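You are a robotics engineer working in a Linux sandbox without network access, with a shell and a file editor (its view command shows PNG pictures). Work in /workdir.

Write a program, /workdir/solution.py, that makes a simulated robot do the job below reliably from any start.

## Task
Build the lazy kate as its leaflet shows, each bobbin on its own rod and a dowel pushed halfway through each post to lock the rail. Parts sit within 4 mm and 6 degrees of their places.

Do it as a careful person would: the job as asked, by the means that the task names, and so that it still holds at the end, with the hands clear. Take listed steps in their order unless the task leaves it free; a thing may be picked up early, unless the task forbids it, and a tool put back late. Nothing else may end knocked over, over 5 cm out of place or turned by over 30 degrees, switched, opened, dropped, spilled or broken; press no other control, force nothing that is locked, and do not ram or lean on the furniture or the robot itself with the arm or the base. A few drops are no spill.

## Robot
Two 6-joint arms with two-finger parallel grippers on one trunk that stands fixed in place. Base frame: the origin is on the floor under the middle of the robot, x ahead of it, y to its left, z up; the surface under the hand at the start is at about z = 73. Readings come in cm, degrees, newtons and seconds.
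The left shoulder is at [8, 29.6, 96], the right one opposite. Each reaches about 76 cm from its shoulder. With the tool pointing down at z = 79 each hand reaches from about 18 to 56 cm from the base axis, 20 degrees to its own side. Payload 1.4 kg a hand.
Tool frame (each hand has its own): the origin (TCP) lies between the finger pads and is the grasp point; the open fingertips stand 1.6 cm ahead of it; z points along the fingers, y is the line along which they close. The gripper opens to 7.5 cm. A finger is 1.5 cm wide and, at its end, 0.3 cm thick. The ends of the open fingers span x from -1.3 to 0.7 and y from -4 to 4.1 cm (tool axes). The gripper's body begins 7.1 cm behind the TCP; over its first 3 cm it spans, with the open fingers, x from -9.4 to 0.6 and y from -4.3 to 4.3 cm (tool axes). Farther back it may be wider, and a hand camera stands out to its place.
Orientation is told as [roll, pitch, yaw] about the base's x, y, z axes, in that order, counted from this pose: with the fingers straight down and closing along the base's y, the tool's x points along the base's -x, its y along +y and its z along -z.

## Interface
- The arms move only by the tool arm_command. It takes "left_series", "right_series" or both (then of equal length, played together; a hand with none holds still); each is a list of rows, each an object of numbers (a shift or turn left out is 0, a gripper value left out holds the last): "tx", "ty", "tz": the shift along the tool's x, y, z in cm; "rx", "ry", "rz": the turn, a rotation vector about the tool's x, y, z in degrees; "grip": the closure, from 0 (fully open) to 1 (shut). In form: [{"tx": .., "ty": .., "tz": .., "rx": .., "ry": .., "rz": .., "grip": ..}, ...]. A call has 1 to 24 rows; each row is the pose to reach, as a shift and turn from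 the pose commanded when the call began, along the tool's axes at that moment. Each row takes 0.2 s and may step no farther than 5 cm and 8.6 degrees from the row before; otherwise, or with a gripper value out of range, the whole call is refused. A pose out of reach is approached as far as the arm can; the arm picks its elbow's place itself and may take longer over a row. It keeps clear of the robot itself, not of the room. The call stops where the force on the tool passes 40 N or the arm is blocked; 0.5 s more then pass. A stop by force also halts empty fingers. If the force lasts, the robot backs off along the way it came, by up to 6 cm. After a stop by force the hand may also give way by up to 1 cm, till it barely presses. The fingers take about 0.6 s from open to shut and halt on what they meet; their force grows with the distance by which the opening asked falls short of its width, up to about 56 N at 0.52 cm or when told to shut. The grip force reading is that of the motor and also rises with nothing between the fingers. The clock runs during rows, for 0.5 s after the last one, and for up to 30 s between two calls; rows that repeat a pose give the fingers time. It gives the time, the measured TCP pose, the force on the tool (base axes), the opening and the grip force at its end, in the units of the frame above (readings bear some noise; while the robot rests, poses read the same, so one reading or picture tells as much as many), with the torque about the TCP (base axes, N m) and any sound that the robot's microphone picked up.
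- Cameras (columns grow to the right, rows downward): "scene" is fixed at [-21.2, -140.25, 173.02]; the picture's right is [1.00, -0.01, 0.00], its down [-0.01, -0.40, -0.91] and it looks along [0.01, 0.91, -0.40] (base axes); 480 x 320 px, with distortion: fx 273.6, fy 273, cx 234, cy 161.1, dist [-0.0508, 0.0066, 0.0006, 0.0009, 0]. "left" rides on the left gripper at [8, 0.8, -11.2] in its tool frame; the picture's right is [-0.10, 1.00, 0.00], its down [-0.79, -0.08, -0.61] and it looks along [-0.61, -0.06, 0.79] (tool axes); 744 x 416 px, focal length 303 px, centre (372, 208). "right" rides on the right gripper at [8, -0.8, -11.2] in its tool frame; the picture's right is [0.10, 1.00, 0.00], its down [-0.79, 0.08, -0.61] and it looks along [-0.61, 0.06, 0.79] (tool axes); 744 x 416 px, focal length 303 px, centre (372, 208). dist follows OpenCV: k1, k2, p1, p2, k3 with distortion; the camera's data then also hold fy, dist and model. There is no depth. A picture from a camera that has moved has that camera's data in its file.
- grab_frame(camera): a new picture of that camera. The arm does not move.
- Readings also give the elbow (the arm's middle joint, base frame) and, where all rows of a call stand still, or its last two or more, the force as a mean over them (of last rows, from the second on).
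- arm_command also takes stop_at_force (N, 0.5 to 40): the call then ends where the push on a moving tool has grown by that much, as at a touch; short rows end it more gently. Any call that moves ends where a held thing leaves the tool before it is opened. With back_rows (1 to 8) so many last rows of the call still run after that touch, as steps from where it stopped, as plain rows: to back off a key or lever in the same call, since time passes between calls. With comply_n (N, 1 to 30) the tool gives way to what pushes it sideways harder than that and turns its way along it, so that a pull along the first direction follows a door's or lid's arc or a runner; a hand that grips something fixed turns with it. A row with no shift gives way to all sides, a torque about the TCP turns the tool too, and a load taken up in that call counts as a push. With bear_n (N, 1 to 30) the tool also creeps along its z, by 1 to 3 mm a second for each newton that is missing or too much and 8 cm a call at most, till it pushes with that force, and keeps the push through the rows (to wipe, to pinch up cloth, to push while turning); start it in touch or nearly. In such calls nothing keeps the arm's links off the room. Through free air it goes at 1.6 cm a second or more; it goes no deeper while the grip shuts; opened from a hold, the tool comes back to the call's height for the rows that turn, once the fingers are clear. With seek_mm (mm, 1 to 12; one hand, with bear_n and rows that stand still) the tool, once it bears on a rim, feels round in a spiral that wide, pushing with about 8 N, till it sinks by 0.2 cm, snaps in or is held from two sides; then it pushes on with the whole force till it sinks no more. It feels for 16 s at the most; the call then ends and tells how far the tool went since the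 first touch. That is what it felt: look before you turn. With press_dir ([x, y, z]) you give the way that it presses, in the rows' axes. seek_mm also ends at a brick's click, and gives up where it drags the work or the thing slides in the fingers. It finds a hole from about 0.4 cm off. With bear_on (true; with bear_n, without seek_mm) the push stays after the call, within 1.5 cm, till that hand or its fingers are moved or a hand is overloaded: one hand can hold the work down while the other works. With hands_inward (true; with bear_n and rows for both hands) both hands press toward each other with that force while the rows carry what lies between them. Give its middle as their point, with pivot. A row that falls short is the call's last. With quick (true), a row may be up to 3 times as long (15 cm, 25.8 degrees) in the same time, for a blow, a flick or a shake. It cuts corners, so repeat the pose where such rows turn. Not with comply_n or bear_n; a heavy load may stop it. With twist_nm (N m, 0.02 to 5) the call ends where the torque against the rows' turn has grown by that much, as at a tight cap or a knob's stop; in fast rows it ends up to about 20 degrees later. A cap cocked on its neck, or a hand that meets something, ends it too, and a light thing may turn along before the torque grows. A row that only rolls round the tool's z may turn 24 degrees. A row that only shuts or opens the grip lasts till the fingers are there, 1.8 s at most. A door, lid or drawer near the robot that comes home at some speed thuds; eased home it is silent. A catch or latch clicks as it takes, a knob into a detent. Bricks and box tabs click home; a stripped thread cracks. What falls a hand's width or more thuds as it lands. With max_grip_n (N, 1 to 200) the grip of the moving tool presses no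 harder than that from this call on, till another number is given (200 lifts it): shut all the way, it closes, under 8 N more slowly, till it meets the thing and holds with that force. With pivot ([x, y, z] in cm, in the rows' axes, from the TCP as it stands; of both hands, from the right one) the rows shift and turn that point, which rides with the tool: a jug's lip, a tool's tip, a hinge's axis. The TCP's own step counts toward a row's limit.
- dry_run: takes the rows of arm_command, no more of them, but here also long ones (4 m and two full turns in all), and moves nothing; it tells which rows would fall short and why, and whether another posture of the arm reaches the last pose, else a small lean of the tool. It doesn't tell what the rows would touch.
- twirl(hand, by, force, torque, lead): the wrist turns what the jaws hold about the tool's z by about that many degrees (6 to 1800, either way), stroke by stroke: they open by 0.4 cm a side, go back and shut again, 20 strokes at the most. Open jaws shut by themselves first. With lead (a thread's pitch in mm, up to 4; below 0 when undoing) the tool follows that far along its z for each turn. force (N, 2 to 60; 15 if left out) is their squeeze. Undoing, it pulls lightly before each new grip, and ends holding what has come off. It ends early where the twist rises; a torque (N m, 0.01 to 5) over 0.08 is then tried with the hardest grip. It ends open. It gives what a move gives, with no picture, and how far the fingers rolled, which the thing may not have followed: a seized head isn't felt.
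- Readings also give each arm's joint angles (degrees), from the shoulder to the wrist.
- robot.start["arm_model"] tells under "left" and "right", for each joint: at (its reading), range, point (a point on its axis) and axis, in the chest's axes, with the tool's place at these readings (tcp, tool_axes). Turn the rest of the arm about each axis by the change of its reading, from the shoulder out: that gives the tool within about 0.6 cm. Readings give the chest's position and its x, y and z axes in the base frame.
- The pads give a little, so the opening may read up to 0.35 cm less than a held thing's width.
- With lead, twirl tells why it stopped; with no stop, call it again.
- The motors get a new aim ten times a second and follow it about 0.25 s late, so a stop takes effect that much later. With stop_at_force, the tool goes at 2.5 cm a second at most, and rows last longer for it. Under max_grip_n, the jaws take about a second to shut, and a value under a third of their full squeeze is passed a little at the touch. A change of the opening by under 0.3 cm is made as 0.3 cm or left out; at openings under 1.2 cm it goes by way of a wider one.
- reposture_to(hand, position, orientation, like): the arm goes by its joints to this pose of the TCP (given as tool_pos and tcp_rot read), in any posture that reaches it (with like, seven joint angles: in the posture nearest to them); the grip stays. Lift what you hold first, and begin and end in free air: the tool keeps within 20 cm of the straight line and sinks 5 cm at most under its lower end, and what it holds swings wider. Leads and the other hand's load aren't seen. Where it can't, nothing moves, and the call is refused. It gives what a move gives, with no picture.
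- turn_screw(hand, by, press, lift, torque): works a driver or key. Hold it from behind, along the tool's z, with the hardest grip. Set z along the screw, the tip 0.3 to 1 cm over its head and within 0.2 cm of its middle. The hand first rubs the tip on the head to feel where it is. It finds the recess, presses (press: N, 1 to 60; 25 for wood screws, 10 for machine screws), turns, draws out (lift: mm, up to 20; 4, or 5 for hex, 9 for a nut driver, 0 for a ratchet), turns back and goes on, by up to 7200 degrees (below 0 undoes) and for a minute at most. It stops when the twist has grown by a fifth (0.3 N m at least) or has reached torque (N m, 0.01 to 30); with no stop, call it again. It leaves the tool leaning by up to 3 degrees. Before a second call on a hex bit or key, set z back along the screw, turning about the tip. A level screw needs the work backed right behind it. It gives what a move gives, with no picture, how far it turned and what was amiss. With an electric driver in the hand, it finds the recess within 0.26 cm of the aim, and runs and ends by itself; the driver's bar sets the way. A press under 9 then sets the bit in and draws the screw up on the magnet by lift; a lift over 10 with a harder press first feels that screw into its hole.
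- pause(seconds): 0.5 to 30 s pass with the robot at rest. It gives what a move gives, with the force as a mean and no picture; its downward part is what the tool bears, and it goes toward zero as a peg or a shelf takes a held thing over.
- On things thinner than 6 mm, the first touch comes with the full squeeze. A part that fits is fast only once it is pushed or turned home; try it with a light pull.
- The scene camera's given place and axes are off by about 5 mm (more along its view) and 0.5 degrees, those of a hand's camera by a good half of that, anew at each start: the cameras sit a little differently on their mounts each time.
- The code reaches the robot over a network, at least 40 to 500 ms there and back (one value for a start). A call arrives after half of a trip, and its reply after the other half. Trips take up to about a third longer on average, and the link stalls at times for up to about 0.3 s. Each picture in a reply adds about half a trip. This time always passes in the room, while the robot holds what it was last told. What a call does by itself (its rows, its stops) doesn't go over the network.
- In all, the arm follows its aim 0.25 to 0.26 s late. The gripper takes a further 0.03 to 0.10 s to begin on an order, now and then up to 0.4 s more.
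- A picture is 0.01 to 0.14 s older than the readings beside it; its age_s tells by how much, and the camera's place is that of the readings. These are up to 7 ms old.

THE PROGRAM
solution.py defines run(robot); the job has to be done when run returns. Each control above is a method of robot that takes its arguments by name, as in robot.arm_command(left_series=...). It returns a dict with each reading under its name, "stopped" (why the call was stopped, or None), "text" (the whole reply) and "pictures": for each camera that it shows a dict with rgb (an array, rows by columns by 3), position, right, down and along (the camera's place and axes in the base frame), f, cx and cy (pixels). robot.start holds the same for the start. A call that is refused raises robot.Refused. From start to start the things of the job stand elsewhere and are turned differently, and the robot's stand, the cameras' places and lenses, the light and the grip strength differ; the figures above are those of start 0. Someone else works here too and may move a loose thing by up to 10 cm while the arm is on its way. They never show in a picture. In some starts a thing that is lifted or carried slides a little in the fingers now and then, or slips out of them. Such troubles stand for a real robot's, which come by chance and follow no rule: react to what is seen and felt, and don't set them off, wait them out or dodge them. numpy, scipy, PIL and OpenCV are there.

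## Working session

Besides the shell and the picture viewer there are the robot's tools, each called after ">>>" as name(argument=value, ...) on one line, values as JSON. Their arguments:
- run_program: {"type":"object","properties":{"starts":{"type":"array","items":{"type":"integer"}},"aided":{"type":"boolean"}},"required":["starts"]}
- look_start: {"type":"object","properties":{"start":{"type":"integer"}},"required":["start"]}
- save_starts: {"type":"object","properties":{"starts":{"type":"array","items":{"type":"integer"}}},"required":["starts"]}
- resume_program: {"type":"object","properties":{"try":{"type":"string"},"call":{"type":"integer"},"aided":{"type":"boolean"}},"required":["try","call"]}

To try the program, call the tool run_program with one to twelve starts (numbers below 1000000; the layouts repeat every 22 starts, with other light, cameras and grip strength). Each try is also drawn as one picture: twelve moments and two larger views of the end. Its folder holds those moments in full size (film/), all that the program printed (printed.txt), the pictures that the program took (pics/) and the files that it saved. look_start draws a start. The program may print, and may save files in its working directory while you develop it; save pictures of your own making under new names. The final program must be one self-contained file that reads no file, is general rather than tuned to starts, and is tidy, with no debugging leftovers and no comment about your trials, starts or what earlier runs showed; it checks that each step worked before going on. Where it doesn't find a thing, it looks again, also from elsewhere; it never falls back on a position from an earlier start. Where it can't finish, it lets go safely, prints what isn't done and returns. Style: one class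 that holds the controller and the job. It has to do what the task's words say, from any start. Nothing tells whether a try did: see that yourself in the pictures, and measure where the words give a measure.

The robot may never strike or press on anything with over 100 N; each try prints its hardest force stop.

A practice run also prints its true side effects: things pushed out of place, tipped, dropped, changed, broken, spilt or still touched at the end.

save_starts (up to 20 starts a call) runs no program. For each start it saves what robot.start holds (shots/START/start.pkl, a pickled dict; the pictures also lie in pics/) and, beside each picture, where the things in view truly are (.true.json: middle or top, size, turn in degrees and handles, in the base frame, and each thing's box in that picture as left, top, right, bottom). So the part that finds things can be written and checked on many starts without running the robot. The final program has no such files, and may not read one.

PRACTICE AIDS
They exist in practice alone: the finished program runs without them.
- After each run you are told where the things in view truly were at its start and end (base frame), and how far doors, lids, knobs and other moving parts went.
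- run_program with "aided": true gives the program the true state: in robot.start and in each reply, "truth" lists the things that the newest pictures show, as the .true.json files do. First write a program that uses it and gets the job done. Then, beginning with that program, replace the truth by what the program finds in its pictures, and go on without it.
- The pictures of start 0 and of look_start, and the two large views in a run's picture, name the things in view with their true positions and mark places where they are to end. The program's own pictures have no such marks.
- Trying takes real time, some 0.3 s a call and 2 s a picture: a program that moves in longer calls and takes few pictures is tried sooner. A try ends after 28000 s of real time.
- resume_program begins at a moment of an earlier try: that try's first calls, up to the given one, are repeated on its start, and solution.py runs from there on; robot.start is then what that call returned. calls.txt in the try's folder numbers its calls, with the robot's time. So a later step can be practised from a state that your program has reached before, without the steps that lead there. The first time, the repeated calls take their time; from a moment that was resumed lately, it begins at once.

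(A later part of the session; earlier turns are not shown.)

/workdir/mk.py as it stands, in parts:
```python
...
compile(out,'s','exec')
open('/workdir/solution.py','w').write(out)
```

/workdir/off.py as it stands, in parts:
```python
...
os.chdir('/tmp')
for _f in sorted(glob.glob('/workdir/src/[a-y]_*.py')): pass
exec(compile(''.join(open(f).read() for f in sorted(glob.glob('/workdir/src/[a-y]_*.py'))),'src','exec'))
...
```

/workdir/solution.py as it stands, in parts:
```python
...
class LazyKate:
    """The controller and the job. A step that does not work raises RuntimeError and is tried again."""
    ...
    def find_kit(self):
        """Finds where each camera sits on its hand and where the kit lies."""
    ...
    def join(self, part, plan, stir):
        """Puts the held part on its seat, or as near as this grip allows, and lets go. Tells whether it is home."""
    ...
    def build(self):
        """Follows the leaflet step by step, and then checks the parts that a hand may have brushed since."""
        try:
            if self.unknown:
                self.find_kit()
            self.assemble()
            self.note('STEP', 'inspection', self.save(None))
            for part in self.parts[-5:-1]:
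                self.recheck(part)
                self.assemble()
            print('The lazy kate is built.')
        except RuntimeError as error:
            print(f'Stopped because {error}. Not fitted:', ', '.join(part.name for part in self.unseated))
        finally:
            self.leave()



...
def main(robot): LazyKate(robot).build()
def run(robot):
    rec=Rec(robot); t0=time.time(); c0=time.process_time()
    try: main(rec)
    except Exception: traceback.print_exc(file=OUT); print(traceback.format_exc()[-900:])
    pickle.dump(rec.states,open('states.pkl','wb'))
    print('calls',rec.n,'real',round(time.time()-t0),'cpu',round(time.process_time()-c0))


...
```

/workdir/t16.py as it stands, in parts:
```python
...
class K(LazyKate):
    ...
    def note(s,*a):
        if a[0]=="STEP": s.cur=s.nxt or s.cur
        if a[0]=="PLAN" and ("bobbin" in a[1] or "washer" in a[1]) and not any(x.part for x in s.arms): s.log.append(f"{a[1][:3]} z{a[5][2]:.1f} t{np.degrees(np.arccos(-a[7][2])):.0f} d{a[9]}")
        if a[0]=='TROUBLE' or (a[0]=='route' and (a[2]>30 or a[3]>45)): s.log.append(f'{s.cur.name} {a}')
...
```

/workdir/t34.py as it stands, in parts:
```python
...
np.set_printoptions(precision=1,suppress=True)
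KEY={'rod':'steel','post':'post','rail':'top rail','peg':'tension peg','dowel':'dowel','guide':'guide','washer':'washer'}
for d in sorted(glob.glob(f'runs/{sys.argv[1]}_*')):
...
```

>>> run_program(starts=[57,58,59,60,61,62,63,64,65,66,67,68], aided=true)

```text
start 57: the program ran to its end; ended at 1386 s after 867 calls; force stops 0; side effects: none; picture: runs/028_start57/film.png
truly, at the start (base frame, cm): steel bobbin rod middle [56.5, 40.0, 81.4], turned -90.0 degrees; leather brake washer middle [36.5, 41.0, 74.9], turned -90.0 degrees; red plying bobbin middle [44.0, -33.0, 78.9], turned -94.0 degrees; steel bobbin rod middle [56.5, 33.5, 81.4], turned -90.0 degrees; leather brake washer middle [36.5, 33.5, 74.9], turned -90.0 degrees; yellow plying bobbin middle [34.1, -47.5, 75.7], turned -12.0 degrees; steel bobbin rod middle [56.5, 27.0, 81.4], turned -90.0 degrees; leather brake washer middle [36.5, 26.0, 74.9], turned -90.0 degrees; blue plying bobbin middle [63.1, -35.9, 78.9], turned -88.0 degrees; end post middle [46.5, 38.0, 82.3], turned -90.0 degrees; locking dowel middle [34.0, -21.0, 75.4], turned -90.0 degrees; end post middle [46.5, 29.0, 82.3], turned -90.0 degrees; locking dowel middle [34.0, -27.0, 75.4], turned -90.0 degrees; top rail middle [32.5, 3.0, 75.3], turned -90.0 degrees; wooden yarn guide middle [56.5, -34.0, 78.3], turned -90.0 degrees; black tension peg middle [27.5, -19.1, 76.2], turned -44.0 degrees
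truly, at the end (base frame, cm): steel bobbin rod middle [47.7, 10.0, 81.9], turned -105.0 degrees; red plying bobbin middle [47.7, 10.0, 81.8], turned -141.0 degrees; steel bobbin rod middle [47.7, 3.0, 81.9], turned -171.0 degrees; yellow plying bobbin middle [47.7, 3.0, 81.8], turned 157.0 degrees; steel bobbin rod middle [47.7, -4.0, 81.9], turned -128.0 degrees; blue plying bobbin middle [47.8, -4.0, 81.8], turned -11.0 degrees; end post middle [47.7, 15.8, 82.7], turned -90.0 degrees; locking dowel middle [47.9, -9.8, 89.1], turned -90.0 degrees; end post middle [47.7, -9.8, 82.7], turned -90.0 degrees; locking dowel middle [47.9, 15.8, 89.1], turned -90.0 degrees; top rail middle [47.7, 3.0, 88.1], turned -90.0 degrees; wooden yarn guide middle [42.8, -0.5, 78.9], turned 91.0 degrees; black tension peg middle [43.1, 13.0, 77.0], turned 19.0 degrees
The lazy kate is built.
calls 867 real 1680 cpu 167

start 58: the program ran to its end; ended at 1761 s after 1102 calls; force stops 1, the hardest at 42 N; side effects: none; picture: runs/028_start58/film.png
truly, at the start (base frame, cm): leather brake washer middle [31.5, 31.0, 74.9], turned -90.0 degrees; red plying bobbin middle [39.7, -46.7, 78.9], turned -23.0 degrees; steel bobbin rod middle [51.5, 23.5, 81.4], turned -90.0 degrees; leather brake washer middle [31.5, 23.5, 74.9], turned -90.0 degrees; yellow plying bobbin middle [43.9, -31.7, 78.9], turned -123.0 degrees; steel bobbin rod middle [51.5, 17.0, 81.4], turned -90.0 degrees; leather brake washer middle [31.5, 16.0, 74.9], turned -90.0 degrees; blue plying bobbin middle [23.4, -42.3, 78.9], turned 179.0 degrees; end post middle [41.5, 28.0, 82.3], turned -90.0 degrees; locking dowel middle [29.0, -31.0, 75.4], turned -90.0 degrees; end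 post middle [41.5, 19.0, 82.3], turned -90.0 degrees; locking dowel middle [29.0, -37.0, 75.4], turned -90.0 degrees; top rail middle [27.5, -7.0, 75.3], turned -90.0 degrees; wooden yarn guide middle [51.5, -44.0, 78.3], turned -90.0 degrees; black tension peg middle [58.2, -43.5, 76.2], turned 167.0 degrees; lazy kate base middle [41.5, -7.0, 75.1], turned -90.0 degrees
truly, at the end (base frame, cm): steel bobbin rod middle [42.8, -0.1, 81.9], turned -79.0 degrees; red plying bobbin middle [42.8, -0.1, 82.3], turned 94.0 degrees; steel bobbin rod middle [42.7, -7.0, 81.9], turned 101.0 degrees; leather brake washer middle [41.3, 2.2, 76.5], turned -118.0 degrees; yellow plying bobbin middle [42.7, -7.0, 81.3], turned 99.0 degrees; steel bobbin rod middle [42.7, -14.0, 81.9], turned -123.0 degrees; blue plying bobbin middle [42.8, -13.9, 81.8], turned -16.0 degrees; end post middle [42.7, -19.8, 82.7], turned -90.0 degrees; locking dowel middle [42.6, -19.7, 89.1], turned -92.0 degrees; end post middle [42.8, 5.8, 82.7], turned -90.0 degrees; locking dowel middle [42.8, 5.8, 89.1], turned -90.0 degrees; top rail middle [42.7, -7.0, 88.1], turned -90.0 degrees; wooden yarn guide middle [37.8, -10.5, 78.9], turned 90.0 degrees; black tension peg middle [38.1, 3.0, 77.0], turned -103.0 degrees; lazy kate base middle [41.5, -7.0, 75.1], turned -90.0 degrees
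The lazy kate is built.
calls 1102 real 2155 cpu 258

start 59: the program ran to its end; ended at 1422 s after 888 calls; force stops 0; side effects: none; picture: runs/028_start59/film.png
truly, at the start (base frame, cm): steel bobbin rod middle [56.5, 35.0, 81.4], turned -90.0 degrees; leather brake washer middle [36.5, 36.0, 74.9], turned -90.0 degrees; red plying bobbin middle [58.4, -29.8, 78.9], turned 9.0 degrees; steel bobbin rod middle [56.5, 28.5, 81.4], turned -90.0 degrees; leather brake washer middle [36.5, 28.5, 74.9], turned -90.0 degrees; yellow plying bobbin middle [59.8, -17.1, 78.9], turned 80.0 degrees; steel bobbin rod middle [56.5, 22.0, 81.4], turned -90.0 degrees; leather brake washer middle [36.5, 21.0, 74.9], turned -90.0 degrees; blue plying bobbin middle [50.5, -28.8, 78.9], turned -2.0 degrees; end post middle [46.5, 33.0, 82.3], turned -90.0 degrees; locking dowel middle [34.0, -26.0, 75.4], turned -90.0 degrees; end post middle [46.5, 24.0, 82.3], turned -90.0 degrees; locking dowel middle [34.0, -32.0, 75.4], turned -90.0 degrees; top rail middle [29.3, -6.2, 74.9], turned -91.0 degrees; wooden yarn guide middle [56.5, -39.0, 78.3], turned -90.0 degrees; black tension peg middle [32.5, -36.7, 76.2], turned 16.0 degrees
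truly, at the end (base frame, cm): steel bobbin rod middle [47.7, 5.0, 81.9], turned 147.0 degrees; leather brake washer middle [47.8, 5.0, 76.5], turned 179.0 degrees; red plying bobbin middle [60.9, -6.8, 77.9], turned 79.0 degrees; steel bobbin rod middle [47.7, -2.0, 81.9], turned -137.0 degrees; yellow plying bobbin middle [47.8, -2.0, 81.8], turned 80.0 degrees; steel bobbin rod middle [47.7, -9.0, 81.9], turned -122.0 degrees; blue plying bobbin middle [47.8, -9.0, 81.8], turned 80.0 degrees; end post middle [47.7, 10.7, 82.7], turned -90.0 degrees; locking dowel middle [47.8, -14.9, 89.1], turned -90.0 degrees; end post middle [47.7, -14.8, 82.7], turned -90.0 degrees; locking dowel middle [47.6, 10.8, 89.1], turned -91.0 degrees; top rail middle [47.7, -2.0, 88.1], turned -90.0 degrees; wooden yarn guide middle [42.8, -5.5, 78.9], turned 90.0 degrees; black tension peg middle [43.1, 8.0, 77.0], turned 117.0 degrees
The lazy kate is built.
calls 888 real 1712 cpu 187

start 60: the program ran to its end; ended at 1470 s after 798 calls; force stops 0; side effects: none; picture: runs/028_start60/film.png
truly, at the start (base frame, cm): steel bobbin rod middle [56.5, 35.0, 81.4], turned -90.0 degrees; leather brake washer middle [36.5, 36.0, 74.9], turned -90.0 degrees; red plying bobbin middle [29.4, -39.4, 78.9], turned -36.0 degrees; steel bobbin rod middle [56.5, 28.5, 81.4], turned -90.0 degrees; leather brake washer middle [36.5, 28.5, 74.9], turned -90.0 degrees; yellow plying bobbin middle [44.2, -30.0, 78.9], turned 166.0 degrees; steel bobbin rod middle [56.5, 22.0, 81.4], turned -90.0 degrees; leather brake washer middle [36.5, 21.0, 74.9], turned -90.0 degrees; blue plying bobbin middle [46.8, -54.0, 75.7], turned 0.0 degrees; end post middle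 [46.5, 33.0, 82.3], turned -90.0 degrees; locking dowel middle [34.0, -26.0, 75.4], turned -90.0 degrees; end post middle [46.5, 24.0, 82.3], turned -90.0 degrees; locking dowel middle [34.0, -32.0, 75.4], turned -90.0 degrees; top rail middle [32.5, -2.0, 75.3], turned -90.0 degrees; wooden yarn guide middle [56.5, -39.0, 78.3], turned -90.0 degrees; black tension peg middle [58.7, -43.8, 76.2], turned -86.0 degrees
truly, at the end (base frame, cm): steel bobbin rod middle [47.7, 5.0, 81.9], turned -75.0 degrees; red plying bobbin middle [47.7, 5.0, 81.8], turned 100.0 degrees; steel bobbin rod middle [47.7, -2.0, 81.9], turned -133.0 degrees; yellow plying bobbin middle [47.7, -2.0, 81.8], turned -89.0 degrees; steel bobbin rod middle [47.7, -9.0, 81.9], turned -88.0 degrees; blue plying bobbin middle [47.6, -9.0, 81.8], turned -131.0 degrees; end post middle [47.8, 10.8, 82.7], turned -90.0 degrees; locking dowel middle [47.8, -14.9, 89.1], turned -90.0 degrees; end post middle [47.7, -14.8, 82.7], turned -90.0 degrees; locking dowel middle [47.8, 10.9, 89.1], turned -90.0 degrees; top rail middle [47.7, -2.0, 88.1], turned -90.0 degrees; wooden yarn guide middle [42.9, -5.5, 78.9], turned 90.0 degrees; black tension peg middle [43.1, 8.0, 77.0], turned -116.0 degrees
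The lazy kate is built.
calls 798 real 1589 cpu 154

start 61: the program ran to its end; ended at 1894 s after 986 calls; force stops 0; side effects: kate post on the floor; picture: runs/028_start61/film.png
truly, at the start (base frame, cm): steel bobbin rod middle [51.5, 45.0, 81.4], turned -90.0 degrees; leather brake washer middle [31.5, 46.0, 74.9], turned -90.0 degrees; red plying bobbin middle [44.7, -26.0, 78.9], turned 45.0 degrees; steel bobbin rod middle [51.5, 38.5, 81.4], turned -90.0 degrees; leather brake washer middle [31.5, 38.5, 74.9], turned -90.0 degrees; yellow plying bobbin middle [52.9, -14.8, 78.9], turned 176.0 degrees; steel bobbin rod middle [51.5, 32.0, 81.4], turned -90.0 degrees; leather brake washer middle [31.5, 31.0, 74.9], turned -90.0 degrees; blue plying bobbin middle [61.3, -24.1, 78.9], turned -36.0 degrees; end post middle [41.5, 43.0, 82.3], turned -90.0 degrees; locking dowel middle [29.0, -16.0, 75.4], turned -90.0 degrees; end post middle [41.5, 34.0, 82.3], turned -90.0 degrees; locking dowel middle [29.0, -22.0, 75.4], turned -90.0 degrees; top rail middle [27.6, 4.2, 75.1], turned -111.0 degrees; wooden yarn guide middle [51.5, -29.0, 78.3], turned -90.0 degrees; black tension peg middle [33.0, -50.5, 74.1], turned -12.0 degrees
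truly, at the end (base frame, cm): steel bobbin rod middle [42.7, 15.0, 81.9], turned -121.0 degrees; red plying bobbin middle [42.7, 15.0, 81.8], turned 47.0 degrees; steel bobbin rod middle [42.7, 1.0, 81.9], turned -167.0 degrees; yellow plying bobbin middle [42.7, 8.1, 81.8], turned 176.0 degrees; steel bobbin rod middle [42.7, 8.0, 81.9], turned -7.0 degrees; blue plying bobbin middle [42.7, 1.0, 81.8], turned 16.0 degrees; end post middle [42.7, -4.8, 82.7], turned -90.0 degrees; locking dowel middle [42.7, -4.8, 89.1], turned -86.0 degrees; end post middle [-1.7, 37.9, 1.2], turned -95.0 degrees; locking dowel middle [29.0, -22.0, 75.4], turned -90.0 degrees; top rail middle [27.6, 4.2, 75.1], turned -111.0 degrees; wooden yarn guide middle [37.8, 4.5, 78.9], turned 90.0 degrees; black tension peg middle [38.0, 18.0, 77.0], turned 6.0 degrees; lazy kate base middle [41.5, 8.0, 75.1], turned -90.0 degrees; blue work board middle [50.5, 8.0, 74.9], turned -90.0 degrees
The lazy kate is built.
calls 986 real 1789 cpu 238

start 62: the program ran to its end; ended at 1412 s after 891 calls; force stops 0; side effects: none; picture: runs/028_start62/film.png
truly, at the start (base frame, cm): steel bobbin rod middle [56.5, 40.0, 81.4], turned -90.0 degrees; leather brake washer middle [36.5, 41.0, 74.9], turned -90.0 degrees; red plying bobbin middle [64.5, -36.2, 78.9], turned -105.0 degrees; steel bobbin rod middle [56.5, 33.5, 81.4], turned -90.0 degrees; leather brake washer middle [36.5, 33.5, 74.9], turned -90.0 degrees; yellow plying bobbin middle [50.8, -23.3, 78.9], turned -7.0 degrees; steel bobbin rod middle [56.5, 27.0, 81.4], turned -90.0 degrees; leather brake washer middle [36.5, 26.0, 74.9], turned -90.0 degrees; blue plying bobbin middle [52.8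, -48.7, 75.7], turned 165.0 degrees; end post middle [46.5, 38.0, 82.3], turned -90.0 degrees; locking dowel middle [34.0, -21.0, 75.4], turned -90.0 degrees; end post middle [46.5, 29.0, 82.3], turned -90.0 degrees; locking dowel middle [34.0, -27.0, 75.4], turned -90.0 degrees; top rail middle [32.5, 3.0, 75.3], turned -90.0 degrees; wooden yarn guide middle [56.5, -34.0, 78.3], turned -90.0 degrees; black tension peg middle [35.9, -38.7, 76.2], turned -13.0 degrees
truly, at the end (base frame, cm): steel bobbin rod middle [47.8, 9.9, 81.9], turned -101.0 degrees; red plying bobbin middle [47.7, 9.9, 81.8], turned -45.0 degrees; steel bobbin rod middle [47.8, 3.0, 81.9], turned -124.0 degrees; yellow plying bobbin middle [47.8, 3.0, 81.8], turned -13.0 degrees; steel bobbin rod middle [47.8, -4.0, 81.9], turned -134.0 degrees; blue plying bobbin middle [47.8, -4.1, 81.8], turned 138.0 degrees; end post middle [47.8, 15.8, 82.7], turned -90.0 degrees; locking dowel middle [47.9, -9.8, 89.1], turned -90.0 degrees; end post middle [47.7, -9.8, 82.7], turned -90.0 degrees; locking dowel middle [48.0, 15.8, 89.1], turned -90.0 degrees; top rail middle [47.7, 3.0, 88.1], turned -90.0 degrees; wooden yarn guide middle [42.9, -0.6, 78.9], turned -90.0 degrees; black tension peg middle [43.1, 13.0, 77.0], turned -31.0 degrees; lazy kate base middle [46.6, 3.0, 75.1], turned -90.0 degrees
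The lazy kate is built.
calls 891 real 1734 cpu 176

start 63: the program ran to its end; ended at 1437 s after 889 calls; force stops 0; side effects: none; picture: runs/028_start63/film.png
truly, at the start (base frame, cm): steel bobbin rod middle [56.5, 35.0, 81.4], turned -90.0 degrees; leather brake washer middle [36.5, 36.0, 74.9], turned -90.0 degrees; red plying bobbin middle [47.0, -27.9, 78.9], turned -3.0 degrees; steel bobbin rod middle [56.5, 28.5, 81.4], turned -90.0 degrees; leather brake washer middle [36.5, 28.5, 74.9], turned -90.0 degrees; yellow plying bobbin middle [58.8, -6.5, 78.9], turned -45.0 degrees; steel bobbin rod middle [56.5, 22.0, 81.4], turned -90.0 degrees; leather brake washer middle [36.5, 21.0, 74.9], turned -90.0 degrees; blue plying bobbin middle [65.4, -36.6, 78.9], turned -36.0 degrees; end post middle [46.5, 33.0, 82.3], turned -90.0 degrees; locking dowel middle [34.0, -26.0, 75.4], turned -90.0 degrees; end post middle [46.5, 24.0, 82.3], turned -90.0 degrees; locking dowel middle [34.0, -32.0, 75.4], turned -90.0 degrees; top rail middle [32.5, -2.0, 75.3], turned -90.0 degrees; wooden yarn guide middle [56.5, -39.0, 78.3], turned -90.0 degrees; black tension peg middle [44.8, -38.4, 76.2], turned 88.0 degrees
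truly, at the end (base frame, cm): steel bobbin rod middle [47.7, 5.0, 81.9], turned -79.0 degrees; red plying bobbin middle [47.8, 5.0, 81.8], turned 65.0 degrees; steel bobbin rod middle [47.7, -2.0, 81.9], turned -121.0 degrees; yellow plying bobbin middle [47.8, -2.0, 81.8], turned -13.0 degrees; steel bobbin rod middle [47.7, -9.0, 81.9], turned 11.0 degrees; blue plying bobbin middle [47.7, -9.0, 81.8], turned 31.0 degrees; end post middle [47.8, 10.8, 82.7], turned 90.0 degrees; locking dowel middle [47.7, -14.7, 89.1], turned -90.0 degrees; end post middle [47.7, -14.8, 82.7], turned -90.0 degrees; locking dowel middle [47.8, 10.9, 89.1], turned -90.0 degrees; top rail middle [47.7, -2.0, 88.1], turned -90.0 degrees; wooden yarn guide middle [42.8, -5.5, 78.9], turned 90.0 degrees; black tension peg middle [43.1, 8.1, 77.0], turned 114.0 degrees
The lazy kate is built.
calls 889 real 1667 cpu 165

start 64: the program ran to its end; ended at 1327 s after 852 calls; force stops 0; side effects: none; picture: runs/028_start64/film.png
truly, at the start (base frame, cm): steel bobbin rod middle [56.5, 45.0, 81.4], turned -90.0 degrees; leather brake washer middle [36.5, 46.0, 74.9], turned -90.0 degrees; red plying bobbin middle [35.3, -11.2, 78.9], turned -93.0 degrees; steel bobbin rod middle [56.5, 38.5, 81.4], turned -90.0 degrees; leather brake washer middle [36.5, 38.5, 74.9], turned -90.0 degrees; yellow plying bobbin middle [64.1, -25.8, 78.9], turned 23.0 degrees; steel bobbin rod middle [56.5, 32.0, 81.4], turned -90.0 degrees; leather brake washer middle [36.5, 31.0, 74.9], turned -90.0 degrees; blue plying bobbin middle [46.8, -14.6, 78.9], turned -68.0 degrees; end post middle [46.5, 43.0, 82.3], turned -90.0 degrees; locking dowel middle [34.0, -16.0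, 75.4], turned -90.0 degrees; end post middle [46.5, 34.0, 82.3], turned -90.0 degrees; locking dowel middle [34.0, -22.0, 75.4], turned -90.0 degrees; top rail middle [36.9, 8.5, 74.5], turned 93.0 degrees; wooden yarn guide middle [56.5, -29.0, 78.3], turned -90.0 degrees; lazy kate base middle [46.5, 8.0, 75.1], turned -90.0 degrees
truly, at the end (base frame, cm): steel bobbin rod middle [48.9, 16.1, 83.0], turned -100.0 degrees; leather brake washer middle [36.5, 46.0, 74.9], turned -90.0 degrees; red plying bobbin middle [35.3, -11.2, 78.9], turned -93.0 degrees; steel bobbin rod middle [47.7, 8.0, 81.9], turned -146.0 degrees; yellow plying bobbin middle [47.8, 8.1, 81.8], turned 132.0 degrees; steel bobbin rod middle [47.8, 1.0, 81.9], turned -101.0 degrees; blue plying bobbin middle [47.8, 1.0, 81.8], turned -18.0 degrees; end post middle [47.8, 20.8, 82.7], turned -90.0 degrees; locking dowel middle [47.8, -4.9, 89.1], turned -90.0 degrees; end post middle [47.8, -4.8, 82.7], turned -90.0 degrees; locking dowel middle [47.9, 20.8, 89.1], turned -90.0 degrees; top rail middle [47.7, 8.0, 88.1], turned 90.0 degrees; wooden yarn guide middle [42.9, 4.5, 78.9], turned 90.0 degrees; black tension peg middle [43.0, 18.0, 77.0], turned -76.0 degrees; lazy kate base middle [46.6, 8.0, 75.1], turned -90.0 degrees
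The lazy kate is built.
calls 852 real 1719 cpu 184

start 65: the program ran to its end; ended at 1460 s after 779 calls; force stops 0; side effects: none; picture: runs/028_start65/film.png
truly, at the start (base frame, cm): steel bobbin rod middle [56.5, 40.0, 81.4], turned -90.0 degrees; leather brake washer middle [36.5, 41.0, 74.9], turned -90.0 degrees; red plying bobbin middle [42.0, -35.7, 78.9], turned 115.0 degrees; steel bobbin rod middle [56.5, 33.5, 81.4], turned -90.0 degrees; leather brake washer middle [36.5, 33.5, 74.9], turned -90.0 degrees; yellow plying bobbin middle [63.0, -30.3, 78.9], turned -27.0 degrees; steel bobbin rod middle [56.5, 27.0, 81.4], turned -90.0 degrees; leather brake washer middle [36.5, 26.0, 74.9], turned -90.0 degrees; blue plying bobbin middle [48.4, -19.2, 78.9], turned -46.0 degrees; end post middle [46.5, 38.0, 82.3], turned -90.0 degrees; locking dowel middle [34.0, -21.0, 75.4], turned -90.0 degrees; end post middle [46.5, 29.0, 82.3], turned -90.0 degrees; locking dowel middle [34.0, -27.0, 75.4], turned -90.0 degrees; top rail middle [32.5, -1.7, 75.1], turned -76.0 degrees; wooden yarn guide middle [56.5, -34.0, 78.3], turned -90.0 degrees; black tension peg middle [28.1, -28.0, 76.2], turned -71.0 degrees
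truly, at the end (base frame, cm): steel bobbin rod middle [47.7, 10.0, 81.9], turned -87.0 degrees; red plying bobbin middle [47.7, 10.0, 81.8], turned 107.0 degrees; steel bobbin rod middle [47.8, 2.9, 81.9], turned 113.0 degrees; yellow plying bobbin middle [47.8, 2.9, 81.8], turned -8.0 degrees; steel bobbin rod middle [47.8, -4.1, 81.9], turned -135.0 degrees; blue plying bobbin middle [47.8, -4.1, 81.8], turned 6.0 degrees; end post middle [47.7, 15.7, 82.7], turned -90.0 degrees; locking dowel middle [47.7, -9.8, 89.1], turned -90.0 degrees; end post middle [47.8, -9.9, 82.7], turned -90.0 degrees; locking dowel middle [47.8, 15.7, 89.1], turned -90.0 degrees; top rail middle [47.7, 3.0, 88.1], turned -90.0 degrees; wooden yarn guide middle [42.9, -0.6, 78.9], turned -90.0 degrees; black tension peg middle [43.0, 12.9, 77.0], turned 6.0 degrees
The lazy kate is built.
calls 779 real 1630 cpu 152

start 66: the program ran to its end; ended at 5549 s after 2328 calls; force stops 6, the hardest at 52 N; side effects: none; picture: runs/028_start66/film.png
truly, at the start (base frame, cm): steel bobbin rod middle [56.5, 45.0, 81.4], turned -90.0 degrees; leather brake washer middle [36.5, 46.0, 74.9], turned -90.0 degrees; red plying bobbin middle [66.3, -20.8, 78.9], turned -77.0 degrees; steel bobbin rod middle [56.5, 38.5, 81.4], turned -90.0 degrees; leather brake washer middle [36.5, 38.5, 74.9], turned -90.0 degrees; yellow plying bobbin middle [59.4, -11.7, 78.9], turned 57.0 degrees; steel bobbin rod middle [56.5, 32.0, 81.4], turned -90.0 degrees; leather brake washer middle [36.5, 31.0, 74.9], turned -90.0 degrees; blue plying bobbin middle [50.0, -17.8, 78.9], turned 162.0 degrees; end post middle [46.5, 43.0, 82.3], turned -90.0 degrees; locking dowel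 middle [34.0, -16.0, 75.4], turned -90.0 degrees; end post middle [46.5, 34.0, 82.3], turned -90.0 degrees; locking dowel middle [34.0, -22.0, 75.4], turned -90.0 degrees; top rail middle [32.5, 8.0, 75.3], turned -90.0 degrees; wooden yarn guide middle [56.5, -29.0, 78.3], turned -90.0 degrees; black tension peg middle [44.3, -31.5, 76.2], turned 7.0 degrees
truly, at the end (base frame, cm): steel bobbin rod middle [53.1, 22.1, 74.3], turned 159.0 degrees; leather brake washer middle [36.6, 46.0, 74.9], turned -90.0 degrees; red plying bobbin middle [66.4, -20.8, 78.9], turned -77.0 degrees; steel bobbin rod middle [31.0, -13.6, 74.3], turned -100.0 degrees; leather brake washer middle [36.6, 38.5, 74.9], turned -90.0 degrees; yellow plying bobbin middle [59.5, -11.7, 78.9], turned 57.0 degrees; steel bobbin rod middle [44.0, -11.2, 82.6], turned -128.0 degrees; leather brake washer middle [38.6, 27.6, 74.1], turned -56.0 degrees; blue plying bobbin middle [50.1, -17.8, 78.9], turned 162.0 degrees; end post middle [61.2, 13.1, 75.3], turned -88.0 degrees; locking dowel middle [33.8, -16.7, 75.1], turned 68.0 degrees; end post middle [54.5, 14.7, 75.8], turned -180.0 degrees; locking dowel middle [34.1, -22.0, 75.4], turned -90.0 degrees; top rail middle [32.3, 7.9, 75.3], turned -91.0 degrees; wooden yarn guide middle [27.5, -34.5, 78.1], turned -82.0 degrees; black tension peg middle [40.5, 5.6, 78.0], turned 14.0 degrees
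The lazy kate is built.
calls 2328 real 6451 cpu 880

start 67: the program ran to its end; ended at 1504 s after 919 calls; force stops 0; side effects: none; picture: runs/028_start67/film.png
truly, at the start (base frame, cm): steel bobbin rod middle [56.5, 40.0, 81.4], turned -90.0 degrees; leather brake washer middle [36.5, 41.0, 74.9], turned -90.0 degrees; red plying bobbin middle [29.1, -38.8, 78.9], turned 120.0 degrees; steel bobbin rod middle [56.5, 33.5, 81.4], turned -90.0 degrees; leather brake washer middle [36.5, 33.5, 74.9], turned -90.0 degrees; yellow plying bobbin middle [64.8, -25.1, 78.9], turned 23.0 degrees; steel bobbin rod middle [56.5, 27.0, 81.4], turned -90.0 degrees; leather brake washer middle [36.5, 26.0, 74.9], turned -90.0 degrees; blue plying bobbin middle [58.6, -8.7, 78.9], turned -38.0 degrees; end post middle [46.5, 38.0, 82.3], turned -90.0 degrees; locking dowel middle [34.0, -21.0, 75.4], turned -90.0 degrees; end post middle [46.5, 29.0, 82.3], turned -90.0 degrees; locking dowel middle [34.0, -27.0, 75.4], turned -90.0 degrees; top rail middle [35.2, 6.0, 74.9], turned -101.0 degrees; wooden yarn guide middle [56.5, -34.0, 78.3], turned -90.0 degrees; black tension peg middle [60.1, -37.8, 76.2], turned -129.0 degrees
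truly, at the end (base frame, cm): steel bobbin rod middle [47.7, 9.9, 81.9], turned -90.0 degrees; red plying bobbin middle [47.7, 9.9, 81.8], turned -11.0 degrees; steel bobbin rod middle [47.8, 2.9, 81.9], turned 151.0 degrees; yellow plying bobbin middle [47.7, 3.0, 81.8], turned 29.0 degrees; steel bobbin rod middle [47.7, -4.1, 81.9], turned -135.0 degrees; blue plying bobbin middle [47.7, -4.1, 81.8], turned 0.0 degrees; end post middle [47.8, 15.7, 82.7], turned -90.0 degrees; locking dowel middle [47.9, -9.9, 89.1], turned -91.0 degrees; end post middle [47.7, -9.9, 82.7], turned -90.0 degrees; locking dowel middle [47.9, 15.7, 89.1], turned -90.0 degrees; top rail middle [47.8, 3.0, 88.1], turned -90.0 degrees; wooden yarn guide middle [42.8, -0.6, 78.9], turned 90.0 degrees; black tension peg middle [43.1, 12.9, 77.0], turned -144.0 degrees; lazy kate base middle [46.5, 2.9, 75.1], turned -90.0 degrees
The lazy kate is built.
calls 919 real 1653 cpu 172

start 68: the program ran to its end; ended at 1518 s after 920 calls; force stops 0; side effects: none; picture: runs/028_start68/film.png
truly, at the start (base frame, cm): leather brake washer middle [31.5, 36.0, 74.9], turned -90.0 degrees; red plying bobbin middle [44.7, -40.2, 78.9], turned -109.0 degrees; steel bobbin rod middle [51.5, 28.5, 81.4], turned -90.0 degrees; leather brake washer middle [31.5, 28.5, 74.9], turned -90.0 degrees; yellow plying bobbin middle [34.4, -53.9, 75.7], turned 171.0 degrees; steel bobbin rod middle [51.5, 22.0, 81.4], turned -90.0 degrees; leather brake washer middle [31.5, 21.0, 74.9], turned -90.0 degrees; blue plying bobbin middle [53.3, -11.5, 78.9], turned -48.0 degrees; end post middle [41.5, 33.0, 82.3], turned -90.0 degrees; locking dowel middle [29.0, -26.0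, 75.4], turned -90.0 degrees; end post middle [41.5, 24.0, 82.3], turned -90.0 degrees; locking dowel middle [29.0, -32.0, 75.4], turned -90.0 degrees; top rail middle [27.3, 2.7, 75.1], turned 105.0 degrees; wooden yarn guide middle [51.5, -39.0, 78.3], turned -90.0 degrees; lazy kate base middle [41.5, -2.0, 75.1], turned -90.0 degrees; blue work board middle [50.5, -2.0, 74.9], turned -90.0 degrees
truly, at the end (base frame, cm): steel bobbin rod middle [42.8, 4.9, 81.9], turned -78.0 degrees; red plying bobbin middle [42.8, 4.9, 81.8], turned -71.0 degrees; steel bobbin rod middle [42.7, -2.0, 81.9], turned -137.0 degrees; yellow plying bobbin middle [42.8, -2.0, 81.8], turned -161.0 degrees; steel bobbin rod middle [42.7, -9.0, 81.9], turned 141.0 degrees; blue plying bobbin middle [42.8, -9.0, 81.8], turned -21.0 degrees; end post middle [42.7, 10.7, 82.7], turned -90.0 degrees; locking dowel middle [42.6, -14.8, 89.1], turned -90.0 degrees; end post middle [42.8, -14.8, 82.7], turned 90.0 degrees; locking dowel middle [42.8, 10.7, 89.1], turned -90.0 degrees; top rail middle [42.8, -2.1, 88.1], turned 90.0 degrees; wooden yarn guide middle [37.9, -5.5, 78.9], turned -90.0 degrees; black tension peg middle [38.0, 8.0, 77.0], turned 175.0 degrees; lazy kate base middle [41.6, -2.0, 75.1], turned -90.0 degrees
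The lazy kate is built.
calls 920 real 1786 cpu 182
```

```bash
cd /workdir; sed -i "s/'washer':'washer'}/'washer':'washer','red':'red','blue':'blue plying','yellow':'yellow'}/; s/DROP (\\\\d+) (\\\\w+) (.\*)/DROP (\\\\d+) (\\\\w+) (?:bobbin )?(.*)/" t34.py; python t34.py 028 | cut -c1-200
```

```text
start57 132-181 rod h21 [-2.6 11.9  2.8] y-111 t90 ok []
start57 297-341 washer h15 [-0.8 26.9  2.2] y-130 t0 ok []
start57 423-506 red h29 [ 13.4 -11.3   2.7] y-89 t90 ok ['bobbin slipped in the right hand']
start57 752-808 guide h11 [ 10.3 -36.4   2.7] y-70 t90 ok []
start58 33-111 post h23 [ 5.2  0.3 10.6] y-91 t0 ok []
start58 235-276 rod h14 [18.6 24.7  0.4] y-108 t90 ok []
start58 361-402 washer h23 [0.  9.2 2.6] y-118 t0 GAVE UP ['no hand can get at']
start58 623-665 blue h28 [ -4.7 -25.9   2.7] y1 t90 ok []
start58 1028-1088 guide h21 [  9.1 -25.8   0.7] y-94 t90 ok ['slipped in the right hand']
start59 161-205 rod h24 [-0.6 30.   0.4] y-119 t90 ok []
start59 221-263 washer h26 [-2.5  7.4  2.6] y-117 t0 ok []
start59 417-458 red h24 [14.4 -4.8  4.1] y77 t71 GAVE UP ['no hand can get at  bobbin']
start59 479-561 rail h21 [-8.8  3.   0.6] y-90 t0 ok ['does not sit right']
start59 793-870 guide h25 [ -1.1 -21.5   0.9] y-141 t90 ok []
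start60 29-84 post h17 [11.1 12.8  1.2] y-147 t90 ok []
start60 124-178 rod h19 [ 2.3 23.3  0.4] y82 t90 ok []
start60 291-343 washer h7 [-6.6 28.2  0.2] y-92 t0 ok []
start60 395-444 yellow h27 [16.2 -6.   2.7] y-178 t90 ok []
start60 723-780 guide h26 [ -9.6 -15.1   1.5] y-94 t109 ok []
start61 34-91 post h18 [-43.2  29.9 -72.7] y-95 t90 ok ['the left arm did not arrive: None', 'no hand can get at']
start61 376-413 rod h22 [ 2.1 12.1  2.8] y-101 t90 ok []
start61 580-619 washer h19 [ 1.2 14.6  2.6] y-126 t0 ok []
start61 671-732 blue h24 [ 8.2 -5.6  4. ] y-115 t105 ok []
start61 878-978 guide h24 [ -8.3 -12.5   1.6] y-50 t111 ok []
start62 162-241 rod h16 [ 1.4  7.3 10.2] y-91 t3 ok []
start62 254-299 washer h24 [-4.7 -4.4  2.6] y25 t180 ok []
start62 416-524 blue h26 [  9.4 -11.3   3.9] y-28 t105 ok ['bobbin slipped in the right hand']
start62 793-851 guide h14 [ 14.2 -30.    0.7] y-89 t90 ok []
start63 71-114 post h21 [-6.4 19.4  1.8] y-35 t97 ok []
start63 127-187 rod h15 [ 4.6 25.9  0.4] y49 t90 ok []
start63 325-377 washer h23 [ 0.4 18.2  0.6] y-155 t10 ok []
start63 390-435 yellow h24 [13.4 -4.1  2.7] y-91 t90 ok []
start63 809-871 guide h14 [  4.6 -30.1   0.7] y-90 t90 ok []
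start64 157-185 rod h27 [1.1 9.5 9.1] y-102 t21 GAVE UP ['no hand can get at']
start64 200-251 washer h23 [-6.7  3.4  1.6] y-63 t134 ok []
start64 300-350 yellow h24 [10.4 -7.5  2.7] y153 t90 ok []
start64 729-787 guide h23 [  0.4 -21.5   0.7] y-93 t90 ok []
start65 59-120 post h18 [ 5.1 26.2  1.2] y-7 t90 ok []
start65 163-205 rod h19 [ 0.5 22.1  0.4] y-91 t90 ok []
start65 317-356 washer h14 [-3.  31.1  0.2] y-117 t0 ok []
start65 438-481 red h28 [13.  -8.9  2.7] y-68 t90 ok []
start65 704-765 guide h16 [-7.  -9.7  2.4] y-90 t60 ok []
start66 128-505 rod h13 [0.7 0.1 9.9] y-135 t1 GAVE UP ['slipped in the left hand', 'does not go in']
start66 2052-2326 guide h14 [  9.  -28.4   4.2] y-91 t0 GAVE UP ['does not go in', 'was not found']
start67 129-172 rod h19 [-3.4  8.9  2.8] y-117 t90 ok []
start67 298-344 washer h21 [ 0.2 20.3  0.2] y-155 t0 ok []
start67 439-624 red h13 [-13.7 -21.7   3.7] y-165 t103 ok ['bobbin was not found']
start67 828-885 guide h26 [ -8.8 -11.7   0.9] y-38 t94 ok []
start68 40-81 post h25 [-4.4  3.   3.6] y-103 t90 ok []
start68 124-197 rod h20 [-1.5  5.1  2.8] y-126 t90 ok []
start68 307-369 washer h21 [-2.5 22.8  1.2] y138 t150 ok []
start68 483-551 red h23 [  8.4 -15.9   5. ] y-71 t0 ok ['bobbin does not go in']
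start68 566-610 rail h16 [-9.7  1.2  0.6] y93 t0 ok []
start68 790-875 guide h21 [ 10.  -28.5   0.9] y-90 t90 ok []
```

```bash
cd /workdir && cat lg; awk -F'[][]' '$2>=120 && $2<=260' runs/028_start66/notes.txt | grep -E "DROP|PLAN|TROUBLE|STEP|AGAIN|SLID|OFF|pin|seated|CONFIRM|STOP|miss|GRIP|AUDIT" | cut -c1-230 | head -90
```

```text
#!/bin/bash
grep -E "STEP|SURVEY|PLAN|CONFIRM|TROUBLE|SLID|GRIP F|ERR|OFF|miss|Traceback|Error|STOP${2:+|$2}" $(ls -d /workdir/runs/$1* | head -1)/notes.txt | cut -c1-${W:-210}
[124] miss [ 0.11 -0.    0.  ]
[127] PLAN rod left 5.0 grip [0.15 0.04 7.06] toolz [ 0.62  0.17 -0.77] drop 0.0 stop None
[128] DROP 3 rod [ 9.99 28.92 13.25]
[135] SLID [ 1.91 -0.03  2.01  0.59  1.55 -0.51] 42 62
[135] OFF height=4.87 aside=0.45 angle=1.80 rise=0.00 est [ 0.76  0.04 12.88] true [0.7 0.1 9.9] tilt 1 | host est [ 0.01 -0.01  1.21] doubt [0.01 0.01 0.  ]
[138] OFF height=3.54 aside=0.02 angle=0.41 rise=0.00 est [ 1.21 -0.03 11.55] true [1.2 0.  8.6] tilt 0 | host est [ 0.01 -0.01  1.21] true [0.  0.  1.2] tilt 0 doubt [0.01 0.01 0.  ]
[141] OFF height=3.01 aside=0.17 angle=0.25 rise=0.00 est [ 1.35 -0.11 11.01] true [ 1.3 -0.1  8. ] tilt 1 | host est [ 0.01 -0.01  1.21] true [0.  0.  1.2] tilt 0 doubt [0.01 0.01 0.  ]
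[144] SLID [ 0.08  0.03  0.04  0.09  4.81 -0.13] 19 53
[144] OFF height=2.92 aside=0.58 angle=3.68 rise=0.00 est [ 1.69 -0.32 10.93] true [ 1.5 -0.2  8. ] tilt 4 | host est [ 0.01 -0.01  1.21] true [0.  0.  1.2] tilt 0 doubt [-0.01 -0.01  0.  ]
[147] SLID [ 0.   -0.02 -0.04  0.35  3.62  0.5 ] 27 50
[147] OFF height=2.96 aside=0.37 angle=2.37 rise=0.00 est [ 1.49 -0.25 10.96] true [ 1.4 -0.2  8. ] tilt 2 | host est [ 0.01 -0.01  1.21] true [0.  0.  1.2] tilt 0 doubt [-0.01 -0.    0.  ]
[150] SLID [ 0.01 -0.01 -0.01 -0.3   3.18 -0.06] 31 50
[150] OFF height=2.97 aside=0.35 angle=2.07 rise=0.00 est [ 1.48 -0.23 10.97] true [ 1.4 -0.2  8. ] tilt 2 | host est [ 0.01 -0.01  1.21] true [0.  0.  1.2] tilt 0 doubt [-0.01 -0.    0.  ]
[153] OFF height=3.05 aside=0.20 angle=0.11 rise=0.00 est [ 1.36 -0.14 11.05] true [ 1.3 -0.1  8. ] tilt 1 | host est [ 0.01 -0.01  1.21] true [0.  0.  1.2] tilt 0 doubt [0.01 0.01 0.  ]
[154] t=258.5 left n=14 {'stop_at_force': 12} tool=[ 1.98 -0.57 13.66] F=[-1.0, 0.1, 1.1] gap=0.68 STOP stopped in row 8 (left hand): the force on the tool changed by as much as was asked; the commanded pose now lies on the row's 
[156] OFF height=3.20 aside=0.46 angle=2.01 rise=0.00 est [ 1.6  -0.27 11.2 ] true [ 1.5 -0.2  8. ] tilt 3 | host est [ 0.01 -0.02  1.21] true [0.  0.  1.2] tilt 0 doubt [0.01 0.01 0.  ]
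[159] SLID [ 0.12  0.03  0.11 -1.23  9.57 -0.49] 14 42
[159] OFF height=2.99 aside=0.59 angle=3.88 rise=0.00 est [ 1.73 -0.31 10.99] true [ 1.6 -0.2  8. ] tilt 4 | host est [ 0.02 -0.02  1.2 ] true [0.  0.  1.2] tilt 0 doubt [0.01 0.01 0.  ]
[162] SLID [  0.41  -0.03   0.01   0.71 -18.05   0.76] 4 47
[162] OFF height=3.40 aside=1.61 angle=8.79 rise=0.00 est [-0.17  0.79 11.4 ] true [0.2 0.5 8.5] tilt 9 | host est [ 0.02 -0.02  1.2 ] true [-0.1  0.   1.6] tilt 5 doubt [0.01 0.01 0.  ]
[165] SLID [ 0.28 -0.06  0.47 -0.08 -4.24  0.05] 24 53
[165] OFF height=3.99 aside=0.77 angle=5.41 rise=0.00 est [ 1.95 -0.24 11.99] true [ 2.2 -0.3  9.9] tilt 6 | host est [ 0.01 -0.01  1.2 ] true [0.  0.  1.2] tilt 0 doubt [0.01 0.01 0.  ]
[168] SLID [-0.    0.05  0.04  0.05  6.69 -0.02] 26 50
[168] OFF height=3.99 aside=1.36 angle=2.45 rise=0.00 est [ 2.45 -0.58 12.  ] true [ 2.4 -0.5  9.9] tilt 2 | host est [ 0.01 -0.01  1.2 ] true [0.  0.  1.2] tilt 0 doubt [0.01 0.01 0.  ]
[171] SLID [-0.23 -0.01  0.02 -0.4   5.34 -0.14] 20 53
[171] OFF height=3.96 aside=0.90 angle=1.89 rise=0.00 est [ 2.01 -0.45 11.96] true [ 2.  -0.3  9.9] tilt 2 | host est [0.02 0.   1.2 ] true [0.  0.  1.2] tilt 0 doubt [0.02 0.03 0.  ]
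[174] OFF height=3.67 aside=0.69 angle=1.08 rise=0.00 est [ 1.81 -0.35 11.67] true [ 1.9 -0.3  9.9] tilt 1 | host est [0.02 0.   1.2 ] true [0.  0.  1.2] tilt 0 doubt [0.02 0.03 0.  ]
[177] OFF height=3.56 aside=0.57 angle=2.00 rise=0.00 est [ 1.71 -0.28 11.56] true [ 1.8 -0.2  9.9] tilt 1 | host est [0.02 0.01 1.19] true [0.  0.  1.2] tilt 0 doubt [0.02 0.03 0.  ]
[180] SLID [-0.29 -0.    0.21  0.6   1.97  0.05] 39 46
[180] OFF height=3.14 aside=0.77 angle=0.47 rise=0.00 est [ 1.87 -0.4  11.14] true [ 1.9 -0.3  9.9] tilt 1 | host est [ 0.01 -0.    1.2 ] true [0.  0.  1.2] tilt 0 doubt [0.01 0.02 0.  ]
[184] OFF height=2.58 aside=0.81 angle=0.10 rise=0.00 est [ 1.95 -0.35 10.58] true [ 2.  -0.3  9.9] tilt 1 | host est [0.02 0.02 1.19] true [0.1 0.  1.2] tilt 0 doubt [0.02 0.03 0.  ]
[191] t=347.1 left n=16 {'stop_at_force': 8} tool=[-15.96  39.37   1.75] F=[1.2, 1.4, 1.2] gap=0.69 STOP stopped in row 14 (left hand): the force on the tool changed by as much as was asked; the commanded pose now lies on the row'
[194] TROUBLE the rod was lost from sight in the left hand
[194] AGAIN rod 
[198] pin rod False 103 86 [(0.83, 101), (0.48, 111)] [-15.89  41.94   0.48] [-0.01 -1.    0.01]
[198] PLAN rod left 6.2 grip [0.93 0.93 4.52] toolz [ 0.17 -0.35 -0.92] drop 0.0 stop None
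[204] miss [-0.05 -0.02 -0.05]
[207] PLAN rod left 4.8 grip [0.92 0.91 4.5 ] toolz [ 0.17 -0.31 -0.93] drop 0.0 stop None
[212] OFF height=7.74 aside=0.69 angle=0.79 rise=0.00 est [ 1.91 -0.08 15.73] true [ 2.1 -0.1 15.9] tilt 179 | host est [0.02 0.02 1.19] true [ 1.5 -1.   1.9] tilt 0 doubt [0.02 0.03 0.  ]
[215] OFF height=3.57 aside=0.06 angle=0.57 rise=0.00 est [ 1.17  0.04 11.57] true [ 1.3  0.  11.7] tilt 180 | host est [0.02 0.02 1.19] true [ 1.5 -1.   1.9] tilt 0 doubt [0.02 0.03 0.  ]
[218] OFF height=2.47 aside=0.14 angle=0.36 rise=0.00 est [ 1.33 -0.08 10.47] true [ 1.4 -0.1 10.6] tilt 180 | host est [0.02 0.02 1.19] true [ 1.5 -1.   1.9] tilt 0 doubt [0.02 0.03 0.  ]
[221] OFF height=2.46 aside=0.05 angle=0.03 rise=0.00 est [ 1.17  0.01 10.45] true [ 1.3  0.  10.6] tilt 180 | host est [0.02 0.02 1.19] true [ 1.5 -1.   1.9] tilt 0 doubt [0.02 0.03 0.  ]
[224] SLID [-0.26 -0.02 -0.   -0.43  7.35 -0.5 ] 41 53
[224] OFF height=2.40 aside=0.65 angle=3.95 rise=0.00 est [ 1.79 -0.29 10.39] true [ 1.8 -0.3 10.6] tilt 176 | host est [0.02 0.02 1.19] true [ 1.5 -1.   1.9] tilt 0 doubt [0.02 0.03 0.  ]
[225] t=406.4 left n=6 {'bear_n': 9, 'seek_mm': 4} tool=[ 0.57  0.42 12.16] F=[0.4, -1.5, -1.7] gap=0.0 STOP stopped in row 6 (left hand): the held thing left the tool; the commanded pose is now the measured one head pan, tilt: [1
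[226] TROUBLE the rod slipped in the left hand
[226] AGAIN rod 
[234] pin rod True 58 55 [(1.0, 64), (0.52, 65)] [13.59 -5.85  0.64] [ 0.65 -0.76  0.01]
[234] PLAN rod left 4.6 grip [ 1.15 -0.    6.7 ] toolz [ 0.37 -0.44 -0.82] drop 0.0 stop None
[240] miss [0.05 0.17 0.01]
[243] PLAN rod left 4.0 grip [1.17 0.03 6.99] toolz [ 0.36 -0.45 -0.82] drop 0.0 stop None
[249] SLID [-0.03 -0.06  0.4   0.45 -0.96  0.05] 28 34
[249] OFF height=7.35 aside=0.40 angle=0.86 rise=0.00 est [ 1.48  0.33 15.35] true [ 1.5  0.3 15.2] tilt 0 | host est [0.02 0.02 1.19] true [ 1.5 -1.   1.9] tilt 0 doubt [0.02 0.03 0.  ]
[252] OFF height=3.77 aside=0.09 angle=0.84 rise=0.00 est [ 1.17  0.08 11.77] true [ 1.2  0.2 11.6] tilt 1 | host est [0.02 0.02 1.19] true [ 1.5 -1.   1.9] tilt 0 doubt [0.02 0.03 0.  ]
[255] OFF height=2.70 aside=0.08 angle=0.74 rise=0.00 est [ 1.27  0.08 10.7 ] true [ 1.3  0.1 10.6] tilt 1 | host est [0.02 0.02 1.19] true [ 1.5 -1.   1.9] tilt 0 doubt [0.02 0.03 0.  ]
[259] OFF height=2.40 aside=0.45 angle=2.35 rise=0.00 est [ 1.63  0.21 10.39] true [ 1.7  0.1 10.6] tilt 1 | host est [0.02 0.02 1.19] true [ 1.5 -1.   1.9] tilt 0 doubt [0.02 0.03 0.  ]
```

```bash
cd /workdir && cat > fin.py <<'E'
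import glob,re
src=''.join(open(f).read() for f in sorted(glob.glob('/workdir/src/[a-y]_*.py')))
src=src.replace("            if self.unknown:\n                self.find_kit()\n","            self.find_kit()\n")
src=''.join(l for l in src.splitlines(True) if not re.match(r'\s*self\.(note|trace)\(',l))
src=src.rstrip('\n')+'\n\n\ndef run(robot):\n    LazyKate(robot).build()\n'
compile(src,'s','exec'); assert 'note(' not in src and 'truth' not in src
open('/workdir/solution.py','w').write(src)
E
python fin.py; wc solution.py; awk 'length>120' solution.py | wc -l; python -m pyflakes solution.py; python -m pycodestyle --version; awk 'length>120 {print FILENAME": "FNR": "length}' solution.py | awk -F': ' '{print $3}' | sort -n | uniq -c | tail -20
```

```text
  2260  15061 122354 solution.py
67
     11 121
      3 122
      5 123
      8 124
      6 125
      5 126
      4 127
      7 128
      2 129
      2 130
      2 131
      1 132
      1 133
      3 134
      3 135
      1 136
      1 140
      1 144
      1 149
python3.13: No module named pyflakes
python3.13: No module named pycodestyle
```

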